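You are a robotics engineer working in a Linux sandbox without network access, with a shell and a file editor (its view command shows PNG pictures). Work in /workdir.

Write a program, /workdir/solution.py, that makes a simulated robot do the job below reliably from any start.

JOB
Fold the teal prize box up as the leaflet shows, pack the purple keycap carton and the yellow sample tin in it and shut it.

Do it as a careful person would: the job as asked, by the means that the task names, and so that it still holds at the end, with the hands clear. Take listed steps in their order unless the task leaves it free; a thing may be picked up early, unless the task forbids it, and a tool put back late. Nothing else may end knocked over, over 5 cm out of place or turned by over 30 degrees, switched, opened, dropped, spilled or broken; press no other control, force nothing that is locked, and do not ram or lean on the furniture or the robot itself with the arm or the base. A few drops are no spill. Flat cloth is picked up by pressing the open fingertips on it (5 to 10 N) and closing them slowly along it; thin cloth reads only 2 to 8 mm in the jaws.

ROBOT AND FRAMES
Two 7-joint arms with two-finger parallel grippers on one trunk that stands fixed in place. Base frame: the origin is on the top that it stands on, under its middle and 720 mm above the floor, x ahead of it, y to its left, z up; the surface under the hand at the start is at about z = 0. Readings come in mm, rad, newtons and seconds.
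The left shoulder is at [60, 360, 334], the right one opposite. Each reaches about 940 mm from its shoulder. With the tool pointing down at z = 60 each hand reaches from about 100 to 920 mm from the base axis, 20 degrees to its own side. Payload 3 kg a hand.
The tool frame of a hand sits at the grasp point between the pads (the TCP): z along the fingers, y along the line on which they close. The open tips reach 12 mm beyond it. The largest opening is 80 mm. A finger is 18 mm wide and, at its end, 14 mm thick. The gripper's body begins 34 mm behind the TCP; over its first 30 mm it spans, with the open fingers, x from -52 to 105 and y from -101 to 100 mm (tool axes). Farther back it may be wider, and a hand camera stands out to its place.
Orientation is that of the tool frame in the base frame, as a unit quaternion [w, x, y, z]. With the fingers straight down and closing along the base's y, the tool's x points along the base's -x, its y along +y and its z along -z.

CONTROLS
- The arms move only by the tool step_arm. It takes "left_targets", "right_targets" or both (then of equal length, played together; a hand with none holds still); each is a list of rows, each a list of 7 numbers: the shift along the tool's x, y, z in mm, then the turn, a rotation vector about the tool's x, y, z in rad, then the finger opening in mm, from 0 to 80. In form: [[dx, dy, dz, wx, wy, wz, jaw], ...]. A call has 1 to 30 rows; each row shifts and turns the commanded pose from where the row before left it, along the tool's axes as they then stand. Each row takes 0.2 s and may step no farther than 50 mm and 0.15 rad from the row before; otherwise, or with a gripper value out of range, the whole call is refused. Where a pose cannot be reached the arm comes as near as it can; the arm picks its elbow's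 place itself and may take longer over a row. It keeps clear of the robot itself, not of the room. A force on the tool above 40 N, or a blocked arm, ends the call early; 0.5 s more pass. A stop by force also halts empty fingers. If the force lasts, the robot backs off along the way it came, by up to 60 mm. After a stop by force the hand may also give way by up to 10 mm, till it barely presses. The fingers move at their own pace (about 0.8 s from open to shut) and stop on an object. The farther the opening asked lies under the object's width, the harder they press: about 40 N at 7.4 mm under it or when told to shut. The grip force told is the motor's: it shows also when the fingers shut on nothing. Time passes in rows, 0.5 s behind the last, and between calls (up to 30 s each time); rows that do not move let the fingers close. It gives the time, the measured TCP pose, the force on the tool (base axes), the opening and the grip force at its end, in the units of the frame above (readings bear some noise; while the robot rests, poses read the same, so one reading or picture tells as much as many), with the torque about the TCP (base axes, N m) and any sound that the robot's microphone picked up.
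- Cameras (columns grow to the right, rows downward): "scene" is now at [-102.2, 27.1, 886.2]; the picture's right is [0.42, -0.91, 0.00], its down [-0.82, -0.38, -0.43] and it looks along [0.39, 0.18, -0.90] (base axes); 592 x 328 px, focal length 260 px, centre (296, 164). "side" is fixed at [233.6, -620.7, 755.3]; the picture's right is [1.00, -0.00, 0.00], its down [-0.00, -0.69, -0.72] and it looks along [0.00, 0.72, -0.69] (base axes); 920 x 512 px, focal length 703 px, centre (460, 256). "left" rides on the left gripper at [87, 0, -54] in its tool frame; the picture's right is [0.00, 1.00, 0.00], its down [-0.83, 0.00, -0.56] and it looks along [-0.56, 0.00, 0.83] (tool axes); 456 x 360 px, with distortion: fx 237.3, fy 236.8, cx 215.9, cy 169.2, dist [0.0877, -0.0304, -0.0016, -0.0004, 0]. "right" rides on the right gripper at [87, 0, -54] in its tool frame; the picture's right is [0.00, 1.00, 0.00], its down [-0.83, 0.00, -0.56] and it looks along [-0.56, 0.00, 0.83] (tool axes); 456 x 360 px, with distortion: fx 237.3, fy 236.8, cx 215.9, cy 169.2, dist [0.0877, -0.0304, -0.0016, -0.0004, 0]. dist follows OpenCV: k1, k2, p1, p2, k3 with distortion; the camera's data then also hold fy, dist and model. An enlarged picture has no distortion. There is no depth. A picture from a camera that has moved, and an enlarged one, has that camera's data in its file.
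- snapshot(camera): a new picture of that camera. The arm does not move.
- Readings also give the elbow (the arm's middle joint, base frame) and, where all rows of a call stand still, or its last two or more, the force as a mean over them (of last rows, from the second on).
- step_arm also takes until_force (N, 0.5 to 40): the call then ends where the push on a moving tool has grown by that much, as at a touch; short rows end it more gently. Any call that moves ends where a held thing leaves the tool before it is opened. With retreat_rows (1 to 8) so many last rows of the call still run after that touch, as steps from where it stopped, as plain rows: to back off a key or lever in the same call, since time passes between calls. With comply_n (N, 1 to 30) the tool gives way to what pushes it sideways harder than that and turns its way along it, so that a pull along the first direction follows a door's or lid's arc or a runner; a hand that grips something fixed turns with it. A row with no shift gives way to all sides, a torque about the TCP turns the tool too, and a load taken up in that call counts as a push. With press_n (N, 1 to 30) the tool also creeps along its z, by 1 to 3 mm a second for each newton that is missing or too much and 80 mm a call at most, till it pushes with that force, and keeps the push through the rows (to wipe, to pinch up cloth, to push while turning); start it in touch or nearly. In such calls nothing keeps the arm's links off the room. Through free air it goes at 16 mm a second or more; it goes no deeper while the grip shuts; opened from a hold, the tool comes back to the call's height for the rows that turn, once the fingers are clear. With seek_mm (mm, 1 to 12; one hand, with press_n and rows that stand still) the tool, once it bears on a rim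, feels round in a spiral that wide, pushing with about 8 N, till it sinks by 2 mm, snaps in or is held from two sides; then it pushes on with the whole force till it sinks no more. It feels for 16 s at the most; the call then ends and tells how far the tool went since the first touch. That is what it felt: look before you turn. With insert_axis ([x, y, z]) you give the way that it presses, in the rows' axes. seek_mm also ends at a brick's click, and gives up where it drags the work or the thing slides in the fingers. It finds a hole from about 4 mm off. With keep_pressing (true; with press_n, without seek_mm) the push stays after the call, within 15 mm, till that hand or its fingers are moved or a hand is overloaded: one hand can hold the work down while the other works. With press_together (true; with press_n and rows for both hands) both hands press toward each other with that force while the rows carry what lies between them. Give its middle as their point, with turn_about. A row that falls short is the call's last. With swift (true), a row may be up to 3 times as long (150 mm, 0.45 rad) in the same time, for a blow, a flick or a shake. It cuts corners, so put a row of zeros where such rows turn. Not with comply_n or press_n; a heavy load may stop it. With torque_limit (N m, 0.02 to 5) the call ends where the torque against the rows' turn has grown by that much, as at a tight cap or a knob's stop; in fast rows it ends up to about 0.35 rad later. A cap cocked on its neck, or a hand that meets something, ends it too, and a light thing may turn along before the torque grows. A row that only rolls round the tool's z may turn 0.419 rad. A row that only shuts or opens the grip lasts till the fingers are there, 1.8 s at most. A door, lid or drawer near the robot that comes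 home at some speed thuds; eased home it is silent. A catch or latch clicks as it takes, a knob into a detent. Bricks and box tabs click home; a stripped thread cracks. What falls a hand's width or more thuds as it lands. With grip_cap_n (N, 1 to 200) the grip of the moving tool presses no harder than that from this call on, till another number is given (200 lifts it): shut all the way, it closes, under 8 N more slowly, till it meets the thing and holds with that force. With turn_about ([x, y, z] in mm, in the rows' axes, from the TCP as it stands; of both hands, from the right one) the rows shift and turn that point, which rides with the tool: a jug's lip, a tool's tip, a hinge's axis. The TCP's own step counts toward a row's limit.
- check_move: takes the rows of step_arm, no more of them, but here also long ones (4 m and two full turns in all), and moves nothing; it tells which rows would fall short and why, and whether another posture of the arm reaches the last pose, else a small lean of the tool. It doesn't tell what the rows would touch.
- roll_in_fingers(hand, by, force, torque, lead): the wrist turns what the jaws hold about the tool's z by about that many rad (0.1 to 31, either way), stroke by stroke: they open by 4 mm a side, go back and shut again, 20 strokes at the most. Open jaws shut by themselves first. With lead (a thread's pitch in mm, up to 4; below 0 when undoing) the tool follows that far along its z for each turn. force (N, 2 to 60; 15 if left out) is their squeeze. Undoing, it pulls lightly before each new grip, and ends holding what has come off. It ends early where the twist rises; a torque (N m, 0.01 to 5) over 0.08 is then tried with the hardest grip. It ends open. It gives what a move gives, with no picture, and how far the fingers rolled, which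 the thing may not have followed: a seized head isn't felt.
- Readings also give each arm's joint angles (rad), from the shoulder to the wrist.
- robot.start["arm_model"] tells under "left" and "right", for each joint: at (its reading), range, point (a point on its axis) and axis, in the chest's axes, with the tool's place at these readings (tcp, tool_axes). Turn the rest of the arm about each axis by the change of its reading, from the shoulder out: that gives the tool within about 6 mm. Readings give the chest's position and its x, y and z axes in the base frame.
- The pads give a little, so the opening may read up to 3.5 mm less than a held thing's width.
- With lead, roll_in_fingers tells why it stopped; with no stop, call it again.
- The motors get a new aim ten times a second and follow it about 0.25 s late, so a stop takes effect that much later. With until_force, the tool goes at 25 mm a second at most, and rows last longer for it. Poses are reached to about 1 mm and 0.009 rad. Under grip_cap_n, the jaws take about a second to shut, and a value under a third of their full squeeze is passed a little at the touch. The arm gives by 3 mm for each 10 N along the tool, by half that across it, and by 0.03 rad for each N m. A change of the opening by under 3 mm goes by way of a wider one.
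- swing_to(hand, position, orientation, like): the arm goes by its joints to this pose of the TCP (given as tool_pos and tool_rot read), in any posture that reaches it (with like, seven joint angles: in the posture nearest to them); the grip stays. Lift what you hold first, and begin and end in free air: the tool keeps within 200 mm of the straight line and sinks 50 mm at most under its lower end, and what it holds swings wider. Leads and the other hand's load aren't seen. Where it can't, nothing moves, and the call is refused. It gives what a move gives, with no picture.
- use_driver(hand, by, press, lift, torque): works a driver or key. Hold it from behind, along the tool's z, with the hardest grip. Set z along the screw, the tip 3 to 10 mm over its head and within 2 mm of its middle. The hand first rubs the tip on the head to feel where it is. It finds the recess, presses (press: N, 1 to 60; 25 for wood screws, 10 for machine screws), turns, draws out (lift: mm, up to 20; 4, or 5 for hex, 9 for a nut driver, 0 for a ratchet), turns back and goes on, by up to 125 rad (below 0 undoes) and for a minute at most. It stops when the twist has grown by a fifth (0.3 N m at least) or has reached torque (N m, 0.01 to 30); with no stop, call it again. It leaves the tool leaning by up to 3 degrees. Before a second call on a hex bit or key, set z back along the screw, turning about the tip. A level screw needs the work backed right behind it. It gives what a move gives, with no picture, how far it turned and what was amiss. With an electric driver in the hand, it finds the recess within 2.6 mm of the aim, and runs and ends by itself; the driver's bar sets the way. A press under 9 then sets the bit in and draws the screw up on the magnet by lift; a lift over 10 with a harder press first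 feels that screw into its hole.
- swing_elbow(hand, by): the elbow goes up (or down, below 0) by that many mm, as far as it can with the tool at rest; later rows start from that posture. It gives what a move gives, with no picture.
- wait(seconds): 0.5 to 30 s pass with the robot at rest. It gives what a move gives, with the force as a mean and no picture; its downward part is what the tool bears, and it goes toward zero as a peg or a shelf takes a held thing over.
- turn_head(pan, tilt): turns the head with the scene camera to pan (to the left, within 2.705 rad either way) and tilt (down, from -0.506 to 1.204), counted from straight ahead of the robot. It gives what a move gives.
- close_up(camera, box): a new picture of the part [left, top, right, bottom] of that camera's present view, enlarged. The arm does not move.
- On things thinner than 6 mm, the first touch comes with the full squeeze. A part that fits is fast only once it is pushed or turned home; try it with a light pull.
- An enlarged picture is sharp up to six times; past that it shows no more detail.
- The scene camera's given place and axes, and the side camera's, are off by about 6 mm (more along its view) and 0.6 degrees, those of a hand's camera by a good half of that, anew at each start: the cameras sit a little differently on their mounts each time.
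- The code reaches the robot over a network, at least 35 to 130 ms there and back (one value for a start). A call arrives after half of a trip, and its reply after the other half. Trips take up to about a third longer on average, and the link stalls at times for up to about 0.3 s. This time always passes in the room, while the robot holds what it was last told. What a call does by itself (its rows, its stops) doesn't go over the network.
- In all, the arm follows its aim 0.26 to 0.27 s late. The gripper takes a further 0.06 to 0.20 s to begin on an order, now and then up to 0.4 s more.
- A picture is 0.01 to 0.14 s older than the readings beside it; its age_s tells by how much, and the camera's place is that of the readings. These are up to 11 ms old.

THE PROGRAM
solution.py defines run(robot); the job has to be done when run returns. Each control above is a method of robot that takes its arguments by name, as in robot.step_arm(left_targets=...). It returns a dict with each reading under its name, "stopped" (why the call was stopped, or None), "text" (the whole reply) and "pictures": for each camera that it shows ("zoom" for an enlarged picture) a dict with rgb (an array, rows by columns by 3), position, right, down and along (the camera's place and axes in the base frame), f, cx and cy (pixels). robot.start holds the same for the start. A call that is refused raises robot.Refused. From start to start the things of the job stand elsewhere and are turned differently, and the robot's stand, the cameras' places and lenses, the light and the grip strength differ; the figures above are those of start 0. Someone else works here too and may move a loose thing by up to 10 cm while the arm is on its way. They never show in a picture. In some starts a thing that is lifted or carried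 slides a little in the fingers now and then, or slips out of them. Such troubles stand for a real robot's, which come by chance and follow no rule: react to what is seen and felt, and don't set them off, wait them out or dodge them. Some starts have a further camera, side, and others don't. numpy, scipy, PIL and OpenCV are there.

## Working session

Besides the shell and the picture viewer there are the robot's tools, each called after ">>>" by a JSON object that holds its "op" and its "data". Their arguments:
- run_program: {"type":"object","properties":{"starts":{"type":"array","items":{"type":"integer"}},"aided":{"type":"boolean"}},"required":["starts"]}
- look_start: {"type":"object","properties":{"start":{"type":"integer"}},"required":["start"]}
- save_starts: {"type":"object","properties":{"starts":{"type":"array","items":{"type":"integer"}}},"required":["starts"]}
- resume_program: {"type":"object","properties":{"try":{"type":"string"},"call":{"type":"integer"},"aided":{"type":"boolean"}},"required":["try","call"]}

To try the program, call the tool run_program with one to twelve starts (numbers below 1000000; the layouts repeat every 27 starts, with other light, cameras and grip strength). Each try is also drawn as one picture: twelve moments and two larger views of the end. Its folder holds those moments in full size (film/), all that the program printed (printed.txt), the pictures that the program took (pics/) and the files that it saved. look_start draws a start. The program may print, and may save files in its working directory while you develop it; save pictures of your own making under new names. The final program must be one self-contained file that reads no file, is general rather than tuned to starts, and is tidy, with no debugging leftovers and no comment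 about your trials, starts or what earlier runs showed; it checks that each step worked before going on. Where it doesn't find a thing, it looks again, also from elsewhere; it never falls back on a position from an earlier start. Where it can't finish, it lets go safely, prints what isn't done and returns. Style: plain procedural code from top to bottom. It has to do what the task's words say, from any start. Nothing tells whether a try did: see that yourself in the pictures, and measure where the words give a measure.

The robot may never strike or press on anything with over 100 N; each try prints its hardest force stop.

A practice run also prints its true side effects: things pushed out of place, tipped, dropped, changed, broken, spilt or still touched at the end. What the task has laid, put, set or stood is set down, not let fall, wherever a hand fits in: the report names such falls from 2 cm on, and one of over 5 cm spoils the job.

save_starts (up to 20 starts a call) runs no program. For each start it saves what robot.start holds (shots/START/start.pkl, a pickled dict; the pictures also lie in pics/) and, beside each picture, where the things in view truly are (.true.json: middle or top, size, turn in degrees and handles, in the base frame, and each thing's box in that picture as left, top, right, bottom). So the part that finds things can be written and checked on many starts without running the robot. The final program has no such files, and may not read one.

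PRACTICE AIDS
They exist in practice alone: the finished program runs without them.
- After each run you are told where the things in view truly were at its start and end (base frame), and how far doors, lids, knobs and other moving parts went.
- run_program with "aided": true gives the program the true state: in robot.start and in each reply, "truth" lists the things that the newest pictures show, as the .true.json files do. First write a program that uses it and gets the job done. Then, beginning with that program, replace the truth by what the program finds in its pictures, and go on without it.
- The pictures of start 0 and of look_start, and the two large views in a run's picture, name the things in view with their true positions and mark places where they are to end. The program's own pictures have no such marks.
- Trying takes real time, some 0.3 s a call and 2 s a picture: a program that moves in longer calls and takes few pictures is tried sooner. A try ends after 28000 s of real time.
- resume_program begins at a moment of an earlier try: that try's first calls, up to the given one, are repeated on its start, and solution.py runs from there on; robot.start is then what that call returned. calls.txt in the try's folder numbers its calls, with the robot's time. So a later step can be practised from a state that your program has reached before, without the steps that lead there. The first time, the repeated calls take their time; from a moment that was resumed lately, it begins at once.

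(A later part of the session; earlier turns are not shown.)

>>> {"op": "run_program", "data": {"starts": [64,28,62,27,33,39], "aided": true}}

```text
start 64: the program ran to its end; ended at 1524 s after 807 calls; force stops 0; side effects: none; picture: runs/081_start64/film.png
truly, at the start (base frame, mm): teal prize box middle [97.0, -170.0, 2.0], turned -103.0 degrees; purple keycap carton middle [42.0, 192.0, 16.0], turned 11.0 degrees; teal prize box inside top [99.0, -170.0, 3.0], turned -103.0 degrees; yellow sample tin middle [122.0, 207.0, 16.0], turned 11.0 degrees; leaflet middle [617.0, -123.0, 133.0], turned -86.0 degrees; folded purple t-shirt middle [371.0, -681.0, 31.0], turned -89.0 degrees; teal t-shirt middle [606.0, -689.0, 28.0]; teal prize box lid flap middle [384.0, -236.0, 2.0], turned to -0.0 degrees (shut 90.0, open 0.0); folded purple t-shirt middle [364.0, -676.0, 10.0], turned -91.0 degrees; teal prize box right lid wing middle [273.0, -319.0, 2.0], turned to 0.0 degrees (shut 90.0, open 0.0); orange t-shirt middle [358.0, 269.0, 28.0]; teal prize box lid middle [293.0, -215.0, 2.0], turned to -0.0 degrees (shut 90.0, open 0.0); teal prize box right back ear middle [171.0, -306.0, 2.0], turned to 0.0 degrees (shut 90.0, open 0.0)
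truly, at the end (base frame, mm): teal prize box middle [381.0, -278.0, 2.0], turned 0.0 degrees; purple keycap carton middle [343.0, -285.0, 12.0], turned 177.0 degrees; teal prize box inside top [381.0, -276.0, 3.0], turned 0.0 degrees; yellow sample tin middle [415.0, -280.0, 12.0], turned 1.0 degrees; folded purple t-shirt middle [371.0, -681.0, 31.0], turned -89.0 degrees; folded purple t-shirt middle [364.0, -676.0, 10.0], turned -91.0 degrees
truly, parts that move: teal prize box lid flap turns from 90 (shut) to 0 (open) degrees: -0 at the start, -0 to 101.3 on the way, 83.5 at the end; teal prize box right lid wing turns from 90 (shut) to 0 (open) degrees: 0 at the start, 0 to 160.5 on the way, 94.5 at the end; teal prize box lid turns from 90 (shut) to 0 (open) degrees: -0 at the start, -1.7 to 94.8 on the way, 94.8 at the end; teal prize box right back ear turns from 90 (shut) to 0 (open) degrees: 0 at the start, -13.1 to 144.8 on the way, 89.5 at the end; teal prize box left lid wing turns from 90 (shut) to 0 (open) degrees: 0 at the start, -0.1 to 160 on the way, 94.2 at the end; teal prize box left back ear turns from 90 (shut) to 0 (open) degrees: 0 at the start, -15 to 144.8 on the way, 89.5 at the end; teal prize box back wall turns from 90 (shut) to 0 (open) degrees: -0 at the start, -1.6 to 90.5 on the way, 87.8 at the end; teal prize box left side turns from 90 (shut) to 0 (open) degrees: -0 at the start, -0.1 to 141.9 on the way, 89.7 at the end
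The box is folded, packed and shut.

start 28: the program ran to its end; ended at 1450 s after 789 calls; force stops 0; side effects: none; picture: runs/081_start28/film.png
truly, at the start (base frame, mm): teal prize box middle [97.0, 168.0, 2.0], turned -80.0 degrees; purple keycap carton middle [176.0, 603.0, 16.0], turned 175.0 degrees; teal prize box inside top [98.0, 168.0, 3.0], turned -80.0 degrees; yellow sample tin middle [94.0, 610.0, 16.0], turned 175.0 degrees; leaflet middle [619.0, 151.0, 133.0], turned -90.0 degrees; prizes board middle [137.0, 619.0, 4.0], turned 175.0 degrees; teal prize box lid flap middle [387.0, 217.0, 2.0], turned to -0.0 degrees (shut 90.0, open 0.0); teal prize box right lid wing middle [316.0, 98.0, 2.0], turned to 0.0 degrees (shut 90.0, open 0.0); teal prize box lid middle [295.0, 201.0, 2.0], turned to -0.0 degrees (shut 90.0, open 0.0); orange t-shirt middle [358.0, 668.0, 28.0]; teal prize box right back ear middle [217.0, 70.0, 2.0], turned to 0.0 degrees (shut 90.0, open 0.0)
truly, at the end (base frame, mm): teal prize box middle [362.0, 236.0, 2.0], turned -180.0 degrees; purple keycap carton middle [393.0, 241.0, 12.0], turned 180.0 degrees; teal prize box inside top [362.0, 235.0, 3.0], turned -180.0 degrees; yellow sample tin middle [325.0, 246.0, 12.0], turned -1.0 degrees; orange t-shirt middle [358.0, 668.0, 28.0]; prizes board middle [137.0, 619.0, 4.0], turned 175.0 degrees
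truly, parts that move: teal prize box lid flap turns from 90 (shut) to 0 (open) degrees: -0 at the start, -0 to 102.6 on the way, 83.9 at the end; teal prize box right lid wing turns from 90 (shut) to 0 (open) degrees: 0 at the start, 0 to 159.9 on the way, 93.9 at the end; teal prize box lid turns from 90 (shut) to 0 (open) degrees: -0 at the start, -0.5 to 94.9 on the way, 94.8 at the end; teal prize box right back ear turns from 90 (shut) to 0 (open) degrees: 0 at the start, -13.9 to 142.7 on the way, 89.7 at the end; teal prize box left lid wing turns from 90 (shut) to 0 (open) degrees: 0 at the start, 0 to 163 on the way, 95.8 at the end; teal prize box left back ear turns from 90 (shut) to 0 (open) degrees: 0 at the start, -14.5 to 146.1 on the way, 89.5 at the end; teal prize box back wall turns from 90 (shut) to 0 (open) degrees: -0 at the start, -1.6 to 90.5 on the way, 87.8 at the end; teal prize box right side turns from 90 (shut) to 0 (open) degrees: -0 at the start, -0 to 141.4 on the way, 89.7 at the end
The box is folded, packed and shut.

start 62: the program ran to its end; ended at 1612 s after 848 calls; force stops 0; side effects: none; picture: runs/081_start62/film.png
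truly, at the start (base frame, mm): teal prize box middle [122.0, -180.0, 2.0], turned -68.0 degrees; purple keycap carton middle [6.0, 181.0, 16.0], turned -5.0 degrees; teal prize box inside top [123.0, -179.0, 3.0], turned -68.0 degrees; yellow sample tin middle [88.0, 174.0, 16.0], turned -5.0 degrees; leaflet middle [581.0, -122.0, 133.0], turned -85.0 degrees; folded purple t-shirt middle [321.0, -631.0, 31.0], turned -89.0 degrees; teal t-shirt middle [556.0, -639.0, 28.0]; teal prize box lid flap middle [396.0, -72.0, 2.0], turned to -0.0 degrees (shut 90.0, open 0.0); folded purple t-shirt middle [314.0, -626.0, 10.0], turned -91.0 degrees; teal prize box lid middle [309.0, -106.0, 2.0], turned to 0.0 degrees (shut 90.0, open 0.0); teal prize box left lid wing middle [273.0, -7.0, 2.0], turned to 0.0 degrees (shut 90.0, open 0.0); teal prize box right lid wing middle [351.0, -203.0, 2.0], turned to 0.0 degrees (shut 90.0, open 0.0)
truly, at the end (base frame, mm): teal prize box middle [339.0, -79.0, 2.0], turned -170.0 degrees; purple keycap carton middle [377.0, -75.0, 12.0], turned -169.0 degrees; teal prize box inside top [340.0, -81.0, 3.0], turned -170.0 degrees; yellow sample tin middle [306.0, -87.0, 12.0], turned 10.0 degrees; folded purple t-shirt middle [321.0, -631.0, 31.0], turned -89.0 degrees; folded purple t-shirt middle [314.0, -626.0, 10.0], turned -91.0 degrees
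truly, parts that move: teal prize box lid flap turns from 90 (shut) to 0 (open) degrees: -0 at the start, -0 to 101.3 on the way, 83.6 at the end; teal prize box lid turns from 90 (shut) to 0 (open) degrees: 0 at the start, -1.2 to 94.9 on the way, 94.9 at the end; teal prize box left lid wing turns from 90 (shut) to 0 (open) degrees: 0 at the start, -0.1 to 158.9 on the way, 93.4 at the end; teal prize box right lid wing turns from 90 (shut) to 0 (open) degrees: 0 at the start, 0 to 162.5 on the way, 95.6 at the end; teal prize box left back ear turns from 90 (shut) to 0 (open) degrees: 0 at the start, -11.1 to 143 on the way, 89.5 at the end; teal prize box back wall turns from 90 (shut) to 0 (open) degrees: 0 at the start, -1.6 to 90.5 on the way, 87.8 at the end; teal prize box left side turns from 90 (shut) to 0 (open) degrees: -0 at the start, -0 to 140 on the way, 89.7 at the end; teal prize box right back ear turns from 90 (shut) to 0 (open) degrees: 0 at the start, -17.2 to 143.7 on the way, 89.5 at the end
front wall: the left hand was stopped, fell short or lost its hold
The box is folded, packed and shut.

start 27: the program ran to its end; ended at 1362 s after 698 calls; force stops 2, the hardest at 40 N; side effects: none; picture: runs/081_start27/film.png
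truly, at the start (base frame, mm): teal prize box middle [246.0, 215.0, 2.0], turned 149.0 degrees; purple keycap carton middle [407.0, 18.0, 16.0], turned 23.0 degrees; teal prize box inside top [245.0, 213.0, 3.0], turned 149.0 degrees; yellow sample tin middle [482.0, 50.0, 16.0], turned 23.0 degrees; teal prize box left front ear middle [398.0, 243.0, 2.0], turned to -0.0 degrees (shut 90.0, open 0.0); teal prize box inner wall middle [329.0, 354.0, 2.0], turned to -0.0 degrees (shut 90.0, open 0.0); teal prize box wall top middle [314.0, 329.0, 2.0], turned to -0.0 degrees (shut 90.0, open 0.0); prizes board middle [448.0, 23.0, 4.0], turned 23.0 degrees; teal prize box front wall middle [299.0, 303.0, 2.0], turned to -0.0 degrees (shut 90.0, open 0.0); teal prize box left side middle [345.0, 155.0, 2.0], turned to -0.0 degrees (shut 90.0, open 0.0); teal prize box right front ear middle [199.0, 362.0, 2.0], turned to -0.0 degrees (shut 90.0, open 0.0); orange t-shirt middle [361.0, -231.0, 28.0]; teal prize box left back ear middle [292.0, 67.0, 2.0], turned to 0.0 degrees (shut 90.0, open 0.0)
truly, at the end (base frame, mm): teal prize box middle [260.0, 377.0, 2.0], turned -171.0 degrees; purple keycap carton middle [294.0, 382.0, 12.0], turned -171.0 degrees; teal prize box inside top [261.0, 376.0, 3.0], turned -171.0 degrees; yellow sample tin middle [224.0, 379.0, 12.0], turned 8.0 degrees
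truly, parts that move: teal prize box left front ear turns from 90 (shut) to 0 (open) degrees: -0 at the start, -11.7 to 143 on the way, 89.6 at the end; teal prize box inner wall turns from 90 (shut) to 0 (open) degrees: -0 at the start, -0 to 125.7 on the way, 93.7 at the end; teal prize box wall top turns from 90 (shut) to 0 (open) degrees: -0 at the start, -0.6 to 88.7 on the way, 86.7 at the end; teal prize box front wall turns from 90 (shut) to 0 (open) degrees: -0 at the start, -0.2 to 90.6 on the way, 89.5 at the end; teal prize box left side turns from 90 (shut) to 0 (open) degrees: -0 at the start, -0 to 140.3 on the way, 89.7 at the end; teal prize box right front ear turns from 90 (shut) to 0 (open) degrees: -0 at the start, -13.2 to 139.7 on the way, 89.6 at the end; teal prize box left back ear turns from 90 (shut) to 0 (open) degrees: 0 at the start, -11.7 to 144.6 on the way, 89.5 at the end; teal prize box right side turns from 90 (shut) to 0 (open) degrees: -0 at the start, -0 to 141 on the way, 89.7 at the end
yellow sample tin: the left hand felt nothing where it should have
The box is folded, packed and shut.

start 33: the program ran to its end; ended at 1237 s after 670 calls; force stops 0; side effects: none; picture: runs/081_start33/film.png
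truly, at the start (base frame, mm): teal prize box middle [197.0, 172.0, 2.0], turned 144.0 degrees; purple keycap carton middle [399.0, 31.0, 16.0], turned -42.0 degrees; teal prize box inside top [196.0, 171.0, 3.0], turned 144.0 degrees; yellow sample tin middle [461.0, -23.0, 16.0], turned -42.0 degrees; teal prize box inner wall middle [293.0, 303.0, 2.0], turned to 0.0 degrees (shut 90.0, open 0.0); teal prize box wall top middle [276.0, 279.0, 2.0], turned to 0.0 degrees (shut 90.0, open 0.0); prizes board middle [421.0, -4.0, 4.0], turned -42.0 degrees; teal prize box front wall middle [258.0, 255.0, 2.0], turned to -0.0 degrees (shut 90.0, open 0.0); teal prize box left front ear middle [351.0, 186.0, 2.0], turned to -0.0 degrees (shut 90.0, open 0.0); teal prize box right front ear middle [164.0, 324.0, 2.0], turned to -0.0 degrees (shut 90.0, open 0.0); orange t-shirt middle [361.0, -231.0, 28.0]; teal prize box left side middle [290.0, 103.0, 2.0], turned to -0.0 degrees (shut 90.0, open 0.0); teal prize box right side middle [103.0, 241.0, 2.0], turned to -0.0 degrees (shut 90.0, open 0.0); teal prize box left back ear middle [229.0, 21.0, 2.0], turned to 0.0 degrees (shut 90.0, open 0.0)
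truly, at the end (base frame, mm): teal prize box middle [261.0, 378.0, 2.0], turned -170.0 degrees; purple keycap carton middle [300.0, 375.0, 12.0], turned 7.0 degrees; teal prize box inside top [261.0, 377.0, 3.0], turned -170.0 degrees; yellow sample tin middle [229.0, 371.0, 12.0], turned 9.0 degrees
truly, parts that move: teal prize box inner wall turns from 90 (shut) to 0 (open) degrees: 0 at the start, 0 to 108.5 on the way, 90.1 at the end; teal prize box wall top turns from 90 (shut) to 0 (open) degrees: 0 at the start, -0.7 to 97.4 on the way, 90.1 at the end; teal prize box front wall turns from 90 (shut) to 0 (open) degrees: -0 at the start, -1.2 to 90.6 on the way, 89.5 at the end; teal prize box left front ear turns from 90 (shut) to 0 (open) degrees: -0 at the start, -17.3 to 147.3 on the way, 89.6 at the end; teal prize box right front ear turns from 90 (shut) to 0 (open) degrees: -0 at the start, -14.3 to 144 on the way, 89.6 at the end; teal prize box left side turns from 90 (shut) to 0 (open) degrees: -0 at the start, -0.1 to 142.4 on the way, 89.7 at the end; teal prize box right side turns from 90 (shut) to 0 (open) degrees: -0 at the start, -0 to 141.5 on the way, 89.7 at the end; teal prize box left back ear turns from 90 (shut) to 0 (open) degrees: 0 at the start, -17.2 to 145 on the way, 89.5 at the end
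The box is folded, packed and shut.

start 39: the program ran to its end; ended at 1292 s after 650 calls; force stops 1, the hardest at 40 N; side effects: pb keycaps was dropped, not set down; purple keycap carton was let fall 7 cm into its place; picture: runs/081_start39/film.png
truly, at the start (base frame, mm): teal prize box middle [190.0, -155.0, 2.0], turned -60.0 degrees; purple keycap carton middle [29.0, 187.0, 16.0], turned 18.0 degrees; teal prize box inside top [192.0, -154.0, 3.0], turned -60.0 degrees; yellow sample tin middle [107.0, 211.0, 16.0], turned 18.0 degrees; leaflet middle [648.0, -129.0, 133.0], turned -90.0 degrees; teal prize box right lid wing middle [420.0, -145.0, 2.0], turned to 0.0 degrees (shut 90.0, open 0.0); teal prize box lid flap middle [446.0, -9.0, 2.0], turned to -0.0 degrees (shut 90.0, open 0.0); orange t-shirt middle [358.0, 368.0, 28.0]; teal t-shirt middle [606.0, -589.0, 28.0]; teal prize box right back ear middle [337.0, -205.0, 2.0], turned to 0.0 degrees (shut 90.0, open 0.0); teal prize box left lid wing middle [316.0, 38.0, 2.0], turned to 0.0 degrees (shut 90.0, open 0.0); teal prize box lid middle [365.0, -55.0, 2.0], turned to 0.0 degrees (shut 90.0, open 0.0)
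truly, at the end (base frame, mm): teal prize box middle [199.0, -182.0, 2.0], turned -30.0 degrees; purple keycap carton middle [65.0, 208.0, 28.0], turned -94.0 degrees; teal prize box inside top [200.0, -180.0, 3.0], turned -30.0 degrees; yellow sample tin middle [107.0, 211.0, 16.0], turned 18.0 degrees; prizes board middle [71.0, 187.0, 4.0], turned 18.0 degrees; teal prize box left lid wing middle [222.0, 24.0, 65.0], turned to 95.2 degrees (shut 90.0, open 0.0); teal prize box left back ear middle [185.0, -85.0, 28.0], turned to 83.3 degrees (shut 90.0, open 0.0); teal prize box lid middle [296.0, -14.0, 45.0], turned to -0.7 degrees (shut 90.0, open 0.0); teal prize box lid flap middle [332.0, 48.0, 90.0], turned to 58.5 degrees (shut 90.0, open 0.0); teal prize box left side middle [121.0, -137.0, 28.0], turned to 89.5 degrees (shut 90.0, open 0.0); teal prize box back wall middle [250.0, -94.0, 11.0], turned to 20.6 degrees (shut 90.0, open 0.0); orange t-shirt middle [358.0, 368.0, 28.0]; teal prize box left front ear middle [110.0, -215.0, 28.0], turned to 89.6 degrees (shut 90.0, open 0.0); teal prize box right lid wing middle [365.0, -59.0, 65.0], turned to 97.1 degrees (shut 90.0, open 0.0); teal prize box right back ear middle [289.0, -146.0, 28.0], turned to 84.8 degrees (shut 90.0, open 0.0); teal prize box wall top middle [162.0, -245.0, 55.0], turned to 90.2 degrees (shut 90.0, open 0.0)
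truly, parts that move: teal prize box right lid wing turns from 90 (shut) to 0 (open) degrees: 0 at the start, 0 to 163.3 on the way, 97.1 at the end; teal prize box lid flap turns from 90 (shut) to 0 (open) degrees: -0 at the start, -0 to 101.2 on the way, 58.5 at the end; teal prize box right back ear turns from 90 (shut) to 0 (open) degrees: 0 at the start, -18.7 to 146.7 on the way, 84.8 at the end; teal prize box left lid wing turns from 90 (shut) to 0 (open) degrees: 0 at the start, 0 to 160.3 on the way, 95.2 at the end; teal prize box lid turns from 90 (shut) to 0 (open) degrees: 0 at the start, -1.6 to 1.4 on the way, -0.7 at the end; teal prize box right side turns from 90 (shut) to 0 (open) degrees: -0 at the start, -0 to 143 on the way, 89.4 at the end; teal prize box back wall turns from 90 (shut) to 0 (open) degrees: 0 at the start, -1.7 to 73.2 on the way, 20.6 at the end; teal prize box right front ear turns from 90 (shut) to 0 (open) degrees: -0 at the start, -18.7 to 145.9 on the way, 89.6 at the end
left front ear: the arms have no free way
left front ear: the arms have no free way
inner wall: the left hand was stopped, fell short or lost its hold
purple keycap carton: the right arm did not get to its place
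Not finished, since the right arm did not get to its place. Not done: purple keycap carton, yellow sample tin, lid.
The arms could not be put away, since the prize slipped out of the fingers.
```

```bash
cd /workdir; ls; ls runs | tail -20; cat s.sh d.sh; wc -l src/*
```

```text
__pycache__
arm.py
d.sh
exp.py
fake.py
feas.py
feas1.py
fin.sh
fk.sh
geo.py
k2.py
kin.py
l.sh
last.sh
lg.sh
lib0.py
maps.py
mk.sh
mont.py
ov.py
pics
pr.py
pr2.py
prim.py
runs
s.sh
shots
solution.py
src
start0
t.py
tmp
vis.py
xl.sh
xr.sh
077_start64
077_start65
077_start66
077_start67
078_start31
078_start49
078_start62
078_start64
078_start66
078_start67
079_start64
080_start28
080_start46
080_start64
081_start27
081_start28
081_start33
081_start39
081_start62
081_start64
#!/bin/sh
# summary of a run folder
grep -E "^(LOOK|PRIZE|PLAN|PLACE|SLIDE|NOROUTE|PRINT|  REFUSED)|FORCE40|passed its limit|out of reach|click" runs/$1/log.txt | sed -E "s/ \{'(holder|worker)'.*//; s/array//g; s/  */ /g; s/np.float64//g" | cut -c1-${2:-200}
#!/bin/sh
# d.sh run t0 t1 : detail between sim times
awk -v a=$2 -v b=$3 '{ if (match($1,/^t[0-9]+$/)) t=substr($1,2)+0; if (t>=a && t<=b) print }' runs/$1/log.txt | grep -v "swing dq 0.0" | sed -E 's/the force on the tool passed its limit.*/FORCE40/; s/STOP row ([0-9]+) .*(changed by|line|push).*/TOUCH \1/; s/array//g; s/  */ /g; s/\((left|right) hand\): //' | cut -c1-${4:-180}
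   137 src/a_kin.py
    70 src/b_box.py
   151 src/c_move.py
   240 src/d2_see.py
   234 src/d3_room.py
   240 src/d_plan.py
    59 src/dbg.py
   374 src/e_steps.py
   416 src/f_do.py
   194 src/g_run.py
    23 src/truth_room.py
    85 src/x_common.py
    29 src/x_exp.py
    23 src/x_jam.py
    36 src/x_roll.py
     1 src/x_sab.py
  2312 total
```

```bash
cd /workdir; ./s.sh 081_start39 200 | head -150
```

```text
PLACE [240. -40. -50.] score 19 effort 149 room 20 free 4389 good 65
SLIDE left [ 99. 203. 3.] 6 [240. -40. -50.]
LOOK 1 hover pic 8 share 1.00 len 770 moved [3.7 1.8 0.2] err [ 4. 2.6 -0.1] 
 t78 l [ 95.8 207.1 15.4] e [0. 0. 0.] F [-0.3 -0.7 1. ] j 76.1 STOP row 5 (left hand): the force on the tool passed its limit a 
LOOK 2 park pic 9 share 0.83 len 1610 moved [ 16.2 -12. 3.5] err [ 0.9 2.2 -0.5] 
PLAN right side 18 t 97.0 [241.2 -60.1 -46.5]
LOOK 3 hover pic 11 share 0.86 len 1358 moved [-0.4 -2.9 0.2] err [ 0.5 -0.7 -0.3] 
LOOK 4 park pic 14 share 0.83 len 3206 moved [-0.3 -2.3 -0.1] err [-0.3 -0.8 -0.5] {'RS': (84, 87, 84.2)}
PLACE [ 360. -140. 0.] score 19 effort 231 room 45 free 3342 good 43
SLIDE left right side 7 [ 360. -140. 0.]
LOOK 5 hover pic 15 share 0.92 len 336 moved [-3.6 7.3 1.2] err [-3.7 7.3 0.7] 
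LOOK 6 park pic 16 share 0.83 len 1722 moved [ 0.9 -6.7 -0.2] err [ 0.9 2.3 -0.2] 
PLAN left side 20 t 202.2 [ 360.6 -144.3 -0.1]
LOOK 7 hover pic 18 share 0.88 len 1778 moved [ 0.9 -5. 0.2] err [ 1.5 -0.3 0.1] 
LOOK 8 park pic 21 share 0.88 len 3696 moved [ 2.3 -0.5 0. ] err [1.3 0.6 0. ] {'LS': (84, 86, 83.0)}
PLAN left back ear 18 t 276.6 [ 362.5 -147.2 0. ]
LOOK 9 hover pic 23 share 0.90 len 1890 moved [-0.2 -0.5 0. ] err [0.3 0.3 0. ] 
LOOK 10 park pic 26 share 0.87 len 2926 moved [ 0.3 0.2 -0.1] err [-0.3 0.8 -0.1] {'LBE': (85, 85, 83.9)}
LOOK 11 park pic 27 share 0.89 len 4830 moved [ 0.4 0.2 -0.1] err [-0.2 0.8 -0.1] {'LBE': (85, 85, 83.9)}
LOOK 12 park pic 34 share 0.91 len 16660 moved [ 0.4 -0.5 -0.1] err [-0.1 0. -0.1] {'LBE': (88, 88, 83.9)}
PLAN left front ear 11 t 371.1 [ 362.7 -147.8 -0.1]
NOROUTE right [[-1.12, -0.3, -0.03, 2.2, -0.0, 1.25, -0.5], [0.32, 0.49, 0.65, 2.19, -0.51, 0.62, -3.37], [1.46, 0.62, -0.2, 1.83, -0.0, 0.67, -3.42]]
NOROUTE left [[-1.12, -0.3, -0.03, 2.2, -0.0, 1.25, -0.5], [1.46, 0.62, -0.2, 1.83, -0.0, 0.67, -3.42], [0.32, 0.49, 0.65, 2.19, -0.51, 0.62, -3.37]]
NOROUTE left [[-1.15, -0.3, 0.0, 2.2, 0.0, 1.25, -0.5], [1.46, 0.62, -0.2, 1.83, -0.0, 0.67, -3.42], [0.32, 0.49, 0.65, 2.19, -0.51, 0.62, -3.37]]
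NOROUTE right [[-1.15, -0.3, 0.0, 2.2, 0.0, 1.25, -0.5], [0.32, 0.49, 0.65, 2.19, -0.51, 0.62, -3.37], [1.46, 0.62, -0.2, 1.83, -0.0, 0.67, -3.42]]
PRINT left front ear: the arms have no free way
LOOK 13 park pic 37 share 0.87 len 1876 moved [ 0.5 1.5 -0.1] err [ 0.2 1.7 -0.1] 
PLAN left front ear 12 t 404.0 [ 363. -146.8 -0.1]
NOROUTE right [[-1.12, -0.3, -0.03, 2.2, -0.0, 1.25, -0.5], [0.32, 0.49, 0.65, 2.18, -0.51, 0.62, -1.8], [1.46, 0.62, -0.2, 1.83, -0.0, 0.67, -3.42]]
NOROUTE left [[-1.12, -0.3, -0.03, 2.2, -0.0, 1.25, -0.5], [1.46, 0.62, -0.2, 1.83, -0.0, 0.67, -3.42], [0.32, 0.49, 0.65, 2.18, -0.51, 0.62, -1.8]]
NOROUTE left [[-1.15, -0.3, 0.0, 2.2, 0.0, 1.25, -0.5], [1.46, 0.62, -0.2, 1.83, -0.0, 0.67, -3.42], [0.32, 0.49, 0.65, 2.18, -0.51, 0.62, -1.8]]
NOROUTE right [[-1.15, -0.3, 0.0, 2.2, 0.0, 1.25, -0.5], [0.32, 0.49, 0.65, 2.18, -0.51, 0.62, -1.8], [1.46, 0.62, -0.2, 1.83, -0.0, 0.67, -3.42]]
PRINT left front ear: the arms have no free way
LOOK 14 park pic 40 share 0.89 len 1834 moved [ 0.1 0.5 -0. ] err [ 0.1 1.7 -0.1] 
PLACE [ 320. -200. 50.] score 22 effort 198 room 20 free 2397 good 438
SLIDE left right side 6 [ 320. -200. 50.]
LOOK 15 hover pic 41 share 0.74 len 434 moved [-3.1 4.7 0.6] err [-3. 6.2 0.4] 
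LOOK 16 park pic 42 share 0.83 len 1638 moved [-0.8 -1.9 0.1] err [-1.2 1.7 0.1] 
PLAN right front ear 21 t 467.0 [ 320.6 -201.2 50.1]
LOOK 17 hover pic 44 share 0.92 len 1442 moved [-0.2 -0.3 -0.8] err [-1.2 2. -0.8] 
LOOK 18 park pic 47 share 0.88 len 2716 moved [ 1.7 -0.5 0.3] err [ 0.6 1.7 -0.1] {'RFE': (85, 85, 85.1)}
PLAN right back ear 21 t 535.4 [ 321.6 -200.7 49.8]
LOOK 19 hover pic 49 share 1.00 len 1092 moved [ 1.9 -5.6 0.2] err [ 1.9 -3.7 0.1] 
LOOK 20 park pic 52 share 0.87 len 2730 moved [ 0.3 -2. 0.2] err [ 1.3 -2.9 0.1] {'RBE': (85, 85, 85.6)}
PLAN left front ear 15 t 599.4 [ 325.5 -202.5 50.1]
LOOK 21 hover pic 54 share 0.94 len 1400 moved [0.2 0.1 0.2] err [ 1.4 -2.2 0.3] 
LOOK 22 park pic 57 share 0.92 len 2954 moved [-0.4 0.8 0. ] err [ 0.9 -1.4 0.2] {'LFE': (85, 85, 82.8)}
PLAN front wall 19 t 685.2 [ 324.9 -202.3 50.2]
LOOK 23 hover pic 59 share 0.97 len 1078 moved [ 0.8 -1.3 -0.2] err [ 1.8 -3. -0. ] 
LOOK 24 park pic 62 share 0.94 len 2786 moved [0.5 1.9 0.3] err [-0.3 -0.9 0.4] {'FW': (20, 20, 19.7)}
PLACE [ 320. -140. 150.] score 22 effort 365 room 46 free 2423 good 54
SLIDE left right side 11 [ 320. -140. 150.]
LOOK 25 hover pic 63 share 0.95 len 588 moved [ 0.7 -3. -0. ] err [ 0.2 -4.6 0.3] 
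LOOK 26 park pic 64 share 0.95 len 1470 moved [-1.3 0.8 0. ] err [-1.2 -1.4 0. ] 
PLAN inner wall 22 t 785.0 [ 320.5 -140.9 150. ]
LOOK 27 hover pic 66 share 0.96 len 644 moved [-0.2 3.6 0.5] err [-0.9 1.9 0.5] 
 t843 l [ 58.4 -72.7 21.8] e [-1.6 -0.2 0. ] F [ 9.3 -8. 28.8] j 9.5 ['heard: click, click']
 t851 l [ 60.2 -61.6 96.6] e [0. 0. 0.] F [-0.4 0.8 -0.7] j 26.2 ['left hand out of reach, approached as far as the arm can: row 3 (row 3: the arm would meet the other arm; short by 9.0 mm and 0.0 ']
PRINT inner wall: the left hand was stopped, fell short or lost its hold
LOOK 28 park pic 69 share 0.92 len 2996 moved [0.8 1.8 1.7] err [1.3 1.5 1. ] {'FW': (90, 89, 89.5), 'WT': (90, 90, 90.3), 'IW': (90, 90, 88.9), 'LS': (90, 91, 91.4), 'RS': (90, 90, 89.3), 'LFE': (90,
LOOK 29 park pic 70 share 0.94 len 4788 moved [0.6 1. 1.5] err [1.1 0.7 0.8] {'FW': (90, 90, 89.5), 'WT': (90, 90, 90.3), 'IW': (90, 90, 88.9), 'LS': (90, 92, 91.4), 'RS': (90, 90, 89.3), 'LFE': (90, 
LOOK 30 park pic 77 share 0.86 len 14952 moved [0.1 1.4 1. ] err [0.7 1.1 0.2] {'FW': (90, 90, 89.5), 'WT': (90, 90, 90.3), 'IW': (90, 90, 88.9), 'LS': (90, 93, 91.4), 'RS': (90, 96, 89.3), 'LFE': (90
PLACE [ 360. -40. -180.] score 22 effort 169 room 45 free 4682 good 161
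SLIDE left left side 6 [360. -40. 180.]
LOOK 31 hover pic 78 share 0.93 len 1050 moved [ 4.8 -3.2 0.4] err [ 5.5 -2.6 0.3] 
LOOK 32 park pic 79 share 0.98 len 1764 moved [-1.3 5. 0.2] err [-0.3 3. 0.2] 
PLAN back wall 22 t 934.8 [360.8 -43.2 180.1]
LOOK 33 hover pic 80 share 0.98 len 896 moved [ 4.8 0.1 -0.1] err [5. 1.3 0. ] 
LOOK 34 park pic 82 share 0.97 len 2632 moved [3.8 5.1 0.4] err [2.4 2.4 0.4] {'BW': (24, 23, 21.3)}
PLACE [ 200. -60. -100.] score 22 effort 337 room 30 free 2992 good 227
SLIDE left right side 10 [200. -60. 260.]
LOOK 35 hover pic 83 share 0.95 len 1078 moved [-3.7 -3.6 -0.2] err [-2.6 -3.1 0.1] 
LOOK 36 park pic 84 share 0.99 len 1596 moved [-0.5 0.2 0. ] err [-0.5 0.2 0. ] 
PLAN left lid wing 21 t 1014.2 [ 200.2 -59.7 -100. ]
 REFUSED swing left [-0.32, 0.33, 0.98, 2.41, -0.49, 0.61, -0.7] [0.6, -0.206, 0.01, 2.794, 0.0, 0.557, -0.789] it found no way there; nothing moved
LOOK 37 hover pic 86 share 0.95 len 1484 moved [0.3 0.3 0. ] err [0. 0.4 0. ] 
LOOK 38 park pic 89 share 0.97 len 3276 moved [ 0. 1.2 -0.4] err [ 0. 0.5 -0.4] {'LLW': (96, 96, 95.4)}
PLAN right lid wing 21 t 1082.5 [ 201.1 -60.1 -100.2]
LOOK 39 hover pic 91 share 1.00 len 1344 moved [-0.9 -0.2 0.6] err [-0.9 -0.1 0.4] 
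LOOK 40 park pic 94 share 0.86 len 3570 moved [-1.1 1.1 0.2] err [-1.3 0.1 0.3] {'RLW': (96, 97, 97.2)}
PLACE [ 200. -180. -30.] score 22 effort 276 room 42 free 3575 good 102
SLIDE left right side 8 [ 200. -180. -30.]
LOOK 41 hover pic 95 share 0.94 len 896 moved [-4.1 5.1 -0.5] err [-5.1 4.9 -0.4] 
LOOK 42 park pic 96 share 0.98 len 1848 moved [ 0.1 0. -0.2] err [ 0.4 1.4 -0.2] 
PLAN lid flap 21 t 1193.8 [ 200.1 -180. -30.2]
LOOK 43 hover pic 98 share 0.96 len 798 moved [ 1.4 -2.8 0.7] err [ 1.8 -1.4 0.5] 
LOOK 44 park pic 101 share 0.97 len 2702 moved [-0.9 -2.5 -0.4] err [-0.3 -1.7 -0.3] {'LF': (60, 60, 58.5)}
PLAN purple keycap carton 22 t 1264.0 [ 198.6 -182.7 -30.1]
PRIZE 45 purple keycap carton score 0.31 err [-1.2 -9.3 2.3]
PRINT purple keycap carton: the right arm did not get to its place
PRINT Not finished, since the right arm did not get to its place. Not done: purple keycap carton, yellow sample tin, lid.
PRINT The arms could not be put away, since the prize slipped out of the fingers.
```

```bash
cd /workdir; cat src/c_move.py src/g_run.py
```

```text
# ---------------------------------------------------------------- moving

JOLT = 'limit at 40 N'


def note(reply):
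    state['reply'] = reply
    state['clicks'] += reply['text'].count('click')
    return reply


def reading(hand, name):
    return np.array(state['reply'][hand + '_' + name], float)


def tool_pose(hand):
    return reading(hand, 'tool_pos'), Rotation.from_quat(np.roll(reading(hand, 'tool_rot'), -1)).as_matrix()


def aim(hand):
    return state['aim'][hand]


def stepped(poses, step, turn):
    """Fill in a list of tool poses so that no step is longer than given."""
    path = [poses[0]]
    for (p0, R0), (p1, R1) in zip(poses, poses[1:]):
        twist = Rotation.from_matrix(R0.T @ R1).as_rotvec()
        count = int(max(np.linalg.norm(p1 - p0) / step, np.linalg.norm(twist) / turn) + 0.999) or 1
        path += [(p0 + (p1 - p0) * k, R0 @ Rotation.from_rotvec(twist * k).as_matrix())
                 for k in np.arange(1, count + 1) / count]
    return path


def move(hand, way, jaw=None, step=40., turn=0.13, **manner):
    """Move through positions or poses (position, axes). Returns True if a touch ended the move.

    It goes on after one jolt and where the arm falls short by a hair. It fails on other stops.
    """
    poses = [aim(hand)]
    for goal in way:
        poses.append(goal if isinstance(goal, tuple) else (goal, poses[-1][1]))
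    path, jolted = stepped(poses, step, turn), False
    if jaw is not None:
        state['jaw'][hand] = float(jaw)
    state['pressing'].pop(hand, None)
    while len(path) > 1:
        part = path[:31]
        rows = [[*(R0.T @ (p1 - p0)).tolist(), *Rotation.from_matrix(R0.T @ R1).as_rotvec().tolist(), state['jaw'][hand]]
                for (p0, R0), (p1, R1) in zip(part, part[1:])]
        reply = note(state['robot'].step_arm(**{hand + '_targets': rows}, **manner))
        why = str(reply['stopped'] or ''.join(re.findall('out of reach.*', reply['text'])))
        row = int((re.findall(r'row (\d+)', why) or [len(rows)])[0])
        short = np.array(re.findall(r'short by ([\d.]+) mm and ([\d.]+) rad', why), float)
        seen = state['aim'][hand] = tool_pose(hand)
        rest = stepped([seen] + (path[row + 1:] or path[-1:]), step, turn)
        if why:  #D
            trace_move(hand, seen[0], reply)  #D
        if not why:
            p, R = part[-1]
            state['aim'][hand] = np.append(p[:2], seen[0][2]) if 'press_n' in manner else p, R
            path = path[30:]
            trace_move(hand, aim(hand)[0], reply)  #D
        elif 'until_force' in manner and 'line' in why:
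            (p0, R), (p1, _) = part[row - 1:row + 1]
            line = (p1 - p0) / max(np.linalg.norm(p1 - p0), 1e-6)
            state['aim'][hand] = p0 + line * ((seen[0] - p0) @ line), R
            return True
        elif 'until_force' in manner and 'passed its limit' in why and hand in why:
            return True
        elif 'left the tool' in why and (state['jaw'][hand] or np.linalg.norm(path[-1][0] - seen[0]) < 15):
            path = rest
        elif len(short) and (short < [3.5, 0.06]).all():
            path = rest if path[row + 1:] else []
        elif JOLT in why and not jolted:
            press_again()
            path, jolted = rest, True
        else:
            raise Trouble('the %s hand was stopped, fell short or lost its hold' % hand)
    return False


def keep_pressing(hand, force):
    """Press straight down with a hand, and leave it so while the other one works."""
    stay(hand, 6, press_n=force, insert_axis=(-aim(hand)[1][2]).tolist(), keep_pressing=True)
    state['pressing'][hand] = force


def press_again():
    """A stop by force leaves both hands where they are and ends the pressing."""
    state['aim'] = {hand: tool_pose(hand) for hand in HANDS}
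    for hand, force in list(state['pressing'].items()):
        keep_pressing(hand, force)


def pause(seconds):
    if note(state['robot'].wait(seconds=seconds))['stopped']:
        press_again()


def stay(hand, rows, **manner):
    move(hand, [aim(hand)[0]] * rows, **manner)


def settle(hand):
    """In free air the hand is where it was told to be; take that up again if the count has drifted."""
    p, R = tool_pose(hand)
    if np.linalg.norm(p - aim(hand)[0]) > 1.6:
        state['aim'][hand] = p, aim(hand)[1]


def lower(hand, p, R, jaw=None):
    """Come down onto a pose from above, slowing down toward the end."""
    move(hand, [(p + 32 * UP, R), p + 20 * UP], jaw)
    settle(hand)
    move(hand, [p + 10 * UP, p + 3 * UP, p])


def rise(hand, height=None):
    """Lift the hand straight up. The first step is long enough to take any pressure off at once."""
    p = aim(hand)[0]
    top = np.append(p[:2], max(HOVER if height is None else height, p[2] + 30))
    move(hand, [p + 25 * UP, top])
    settle(hand)
    if aim(hand)[0][2] < top[2] - 4:
        move(hand, [top])


def swing(hand, q):
    """Go to a posture by the joints. Returns False if the robot refuses."""
    robot = state['robot']
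    p, R = chain(hand, q)[:2]
    try:
        reply = note(robot.swing_to(hand=hand, position=p.tolist(), like=q.tolist(),
                                    orientation=np.roll(Rotation.from_matrix(R).as_quat(), 1).tolist()))
    except robot.Refused as why:  #D
        log('  REFUSED swing', hand, q.round(2).tolist(), joints(OTHER[hand]).tolist(), why)  #D
        state['refused'][hand].append(q)  #D
        return False  #D
    except robot.Refused:
        state['refused'][hand].append(q)
        return False
    state['aim'][hand] = p, R
    state['passed'][hand].append(q)
    trace_swing(hand, q, reply)  #D
    if reply['stopped'] or np.linalg.norm(tool_pose(hand)[0] - p) > 6:
        state['aim'][hand] = tool_pose(hand)
        raise Trouble('the %s arm did not get to its place' % hand)
    return True


# ---------------------------------------------------------------- the job

SIDES = ['left side', 'right side']
EARS = ['left front ear', 'right front ear', 'left back ear', 'right back ear']
WINGS = ['left lid wing', 'right lid wing']
STAGES = [SIDES, EARS, ['front wall'], ['inner wall'], ['back wall'], WINGS + ['lid flap'], *[[name] for name in PRIZES], ['lid']]
ENOUGH = {**dict.fromkeys(SIDES, 70), **dict.fromkeys(EARS, 62), **dict.fromkeys(WINGS, 82),
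          'front wall': 14, 'inner wall': 88, 'back wall': 10, 'lid flap': 42, 'lid': 86}


def is_done(name):
    """Whether a step is done. The back wall only needs its crease for now, as it is raised for good with the lid."""
    if name in PRIZES:
        return name not in state['prizes']
    if name == 'back wall' and (state['tries'][name] > 3 or any(map(is_done, WINGS + ['lid flap']))):
        return True
    return state['bends'].get(name, 0) >= ENOUGH[name] or any(is_done(ear) for ear in EARS if PANELS[ear]['parent'] == name)


def step_for(name):
    """What a step asks of the hands, the function that does it, and the folding angles that it may end at, the expected first."""
    bends = state['bends']

    def angles(expected):
        return [{name: angle} for angle in (expected, *np.arange(-48. if name in EARS else 0., expected + 5, 4))]

    if name in PRIZES:
        return dict(put_step(name), act=put_in, outcomes=[{}])
    if name in EARS:
        return dict(ear_step(name, bends), act=fold_ear, outcomes=angles(85))
    if name == 'front wall':
        return dict(tip_step(name, 52, [(48, 25), (48, 12), (48, 38), (20, 25), (20, 12)], bends), act=tip_tray, outcomes=angles(23))
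    if name == 'back wall':
        return dict(tip_step(name, 79, [(-42, 25), (-42, 40), (-10, 28), (-42, 10), (-10, 12), (25, 28), (25, 12)], bends),
                    act=tip_tray, outcomes=angles(20))
    if name == 'inner wall':
        shut = dict.fromkeys(LOCKED, 90.)
        sprung = [{**shut, **bends, 'front wall': front, 'wall top': 0.55 * bend, name: 0.45 * bend}
                  for front in np.arange(10., 90, 8) for bend in np.arange(0., 151, 15)]
        return dict(roll_step(bends), act=roll_front, outcomes=[shut | {name: 80.}, *sprung], latched=[shut])
    if name == 'lid':
        ajar = [{'back wall': 89., name: lid, 'lid flap': 85.} for lid in (93., 84., 76.)]
        ajar += [{'back wall': back, name: lid, 'lid flap': 56.} for back in np.arange(26., 91, 8) for lid in np.arange(0., 81, 10)
                 if back < 52 and lid < 55 or lid > 35]
        return dict(lid_step(bends), act=shut_lid, outcomes=[*ajar, {}])
    peak, rest = (147, 83) if name in SIDES else (168, 94) if name in WINGS else (108, 57)
    return dict(flat_step(name, peak, bends), act=fold_flat, outcomes=angles(rest))


def rate(name, step, poses):
    """Scores and plans for a step at these poses of the box; no panel that it raises may lie under the robot's stand."""
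    rim = step.get('raised', rim_points({**state['bends'], name: state['bends'].get(name, 0) + 15}))
    rim = placed(poses, rim[rim[:, 2] > 4])
    free = np.nonzero(np.where(rim[..., 2] > 240, lookup(state['space'], rim) - 35, lookup(state['stand'], rim)).min(-1) > -4)[0]
    found = dict(zip(free, assignments(step, poses[free]))) if len(free) else {}
    return [found.get(i, (-99., None)) for i in range(len(poses))]


def choose_place(steps, shunned):
    """A pose of the grid that is easy to get to and serves these steps well, and the best of their scores there.

    If a quick search finds none that is good, the likeliest poses are gone through one by one.
    """
    effort, before, room = pose_graph(state['bends'])
    poses = POSES.reshape(-1, 3)
    price = effort / (50 if is_flat() else 150) + np.clip(20 - room, 0, None) / 3
    for pose in shunned:
        price[pose_distance(poses, pose) < 45] += 8
    free = np.nonzero((room > 3) & np.isfinite(effort))[0]
    free = free[np.argsort(price[free] / 2 - state['random'].gumbel(size=len(free)))]
    scores = np.full((len(steps), len(poses)), -99.)

    def values():
        return scores.max(0) + 4 * (scores > 12).sum(0) - price

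    def good_enough():
        return scores[:, values().argmax()].max() > 14

    for batch in np.split(free, [400, 1000, 2000, 3500, 5000])[:-1]:
        if len(batch) and not good_enough():
            scores[:, batch] = [[score for score, plan in rate(name, step, poses[batch])] for name, step in steps.items()]
    likely = np.minimum(scores, HALF_WAY + 2) - price / 2 + state['random'].gumbel(0, 1.5, scores.shape)
    for k, i in zip(*np.unravel_index(np.argsort(-likely.ravel())[:90], scores.shape)):
        if scores[k, i] > -99 and not good_enough():
            scores[k, i] = rate(*list(steps.items())[k], poses[[i]])[0][0]
    best = np.where(scores.max(0) > -10, values(), -np.inf).argmax()
    if scores[:, best].max() <= -10:
        raise Trouble('there is no place where the arms could work on the box')
    log('PLACE', poses[best] * [1, 1, 57.3], 'score %.0f effort %.0f room %.0f free %d good %d' % (scores[:, best].max(), effort[best], room[best], len(free), (scores > 0).sum()))  #D
    return best, scores[:, best].max()


def carry_out(name, step, plan):
    """Try a step once, then look at what came of it."""
    clicks, outcomes, in_doubt = state['clicks'], [{}], False
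    try:
        if name in PRIZES and not state['held']:
            pick_up(name, step['pick'])
        take_places(plan)
        outcomes = step['outcomes']
        step['act'](plan)
        leave_places(plan)
    except Trouble as why:
        print('%s: %s' % (name, why))
        back_off(plan['worker']['hand'])
        in_doubt = len(outcomes) > 1
    views = [picture(role['hand']) for role in plan.values()]
    views = see_box(state['clicks'] > clicks and step.get('latched') or outcomes, views, in_doubt)
    if state['held'] and not holds_prize(state['held']['hand']):
        state['held'] = None
    if name in PRIZES and not state['held']:
        state['prizes'][name] = pose = see_prize(name, views)
        if (np.abs((pose - state['pose']) * [1, 1, 0] @ pose_axes(state['pose']))[:2] < [75, 60]).all():
            del state['prizes'][name]
        update_map()


def undone():
    """The steps that are still to do, stage by stage."""
    stages = [[name for name in names if not is_done(name)] for names in STAGES]
    return [names for names in stages if names]


def work_through():
    """Do the steps of a stage in whichever order suits. Where the arms cannot get at any of them, slide the box first."""
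    tries, goal, wanted, failed, shunned = state['tries'], None, 10., [], []
    for turn in range(100):
        if not undone():
            return
        steps = {name: step_for(name) for name in undone()[0] if tries[name] < 7}
        if not steps:
            break
        for name, step in steps.items():
            for option in step['worker'] + step.get('holder', []):
                option['cost'] = option.get('cost', 0) + state['random'].normal(0, 3 * min(tries[name], 2))
        rated = {name: rate(name, step, state['pose'][None])[0] for name, step in steps.items()}
        name = max(rated, key=lambda name: rated[name][0])
        score, plan = rated[name]
        score -= 8 * sum(pose_distance(pose, state['pose']) < 45 for pose in failed[1:])
        if goal is not None and pose_distance(POSES.reshape(-1, 3)[goal], state['pose']) < 15:
            goal, wanted, shunned = None, wanted - 6, shunned + [state['pose']]
        if score < wanted and goal is None:
            goal, best = choose_place(steps, failed[1:] + shunned[1:])
            wanted = min(best - 3, (4 if is_flat() else 12) - 3 * len(shunned))
        if plan and score >= wanted:
            trace_plan(name, score, plan)  #D
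            tries[name] += 1
            carry_out(name, steps[name], plan)
            goal, wanted, failed, shunned = None, 10., [] if is_done(name) else failed + [state['pose']], []
            continue
        start = state['pose']
        try:
            slide(way_to(goal, pose_graph(state['bends'])[1]))
        except Trouble as why:
            print('sliding the box: %s' % why)
            back_off()
            start = None
        see_box()
        if start is None or pose_distance(start, state['pose']) < 10:
            goal, wanted, shunned = None, wanted - 6, shunned + 2 * [POSES.reshape(-1, 3)[goal]]
    raise Trouble('a step would not work')


def give_up():
    """Put back a prize that is still in the hand, and get the arms out of the way."""
    back_off()
    held = state['held']
    if held:
        travel({OTHER[held['hand']]: HOME, held['hand']: held['q'][0]})
        set_down(held['hand'], *held['origin'])
        rise(held['hand'])
    park()


def run(robot):
    state.update(robot=robot, random=np.random.default_rng(0), tries=Counter(), clicks=0, held=None, pressing={},
                 pose=np.zeros(3), bends={}, prizes=dict.fromkeys(PRIZES), heights=np.zeros(SHAPE[:2]),
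                 mounts=np.zeros((3, 6)), whites=np.ones((3, 3), 'f4'))
    note(robot.start)
    state['aim'] = {hand: tool_pose(hand) for hand in HANDS}
    state['jaw'] = dict.fromkeys(HANDS, 80.)
    state['passed'], state['refused'] = ({hand: [] for hand in HANDS} for _ in range(2))
    try:
        survey()
        work_through()
        print('The box is folded, packed and shut.')
    except (Trouble, robot.Refused) as why:
        print('Not finished, since %s. Not done: %s.' % (why, ', '.join(sum(undone(), []))))
        try:
            give_up()
        except (Trouble, robot.Refused) as why:
            print('The arms could not be put away, since %s.' % why)
```

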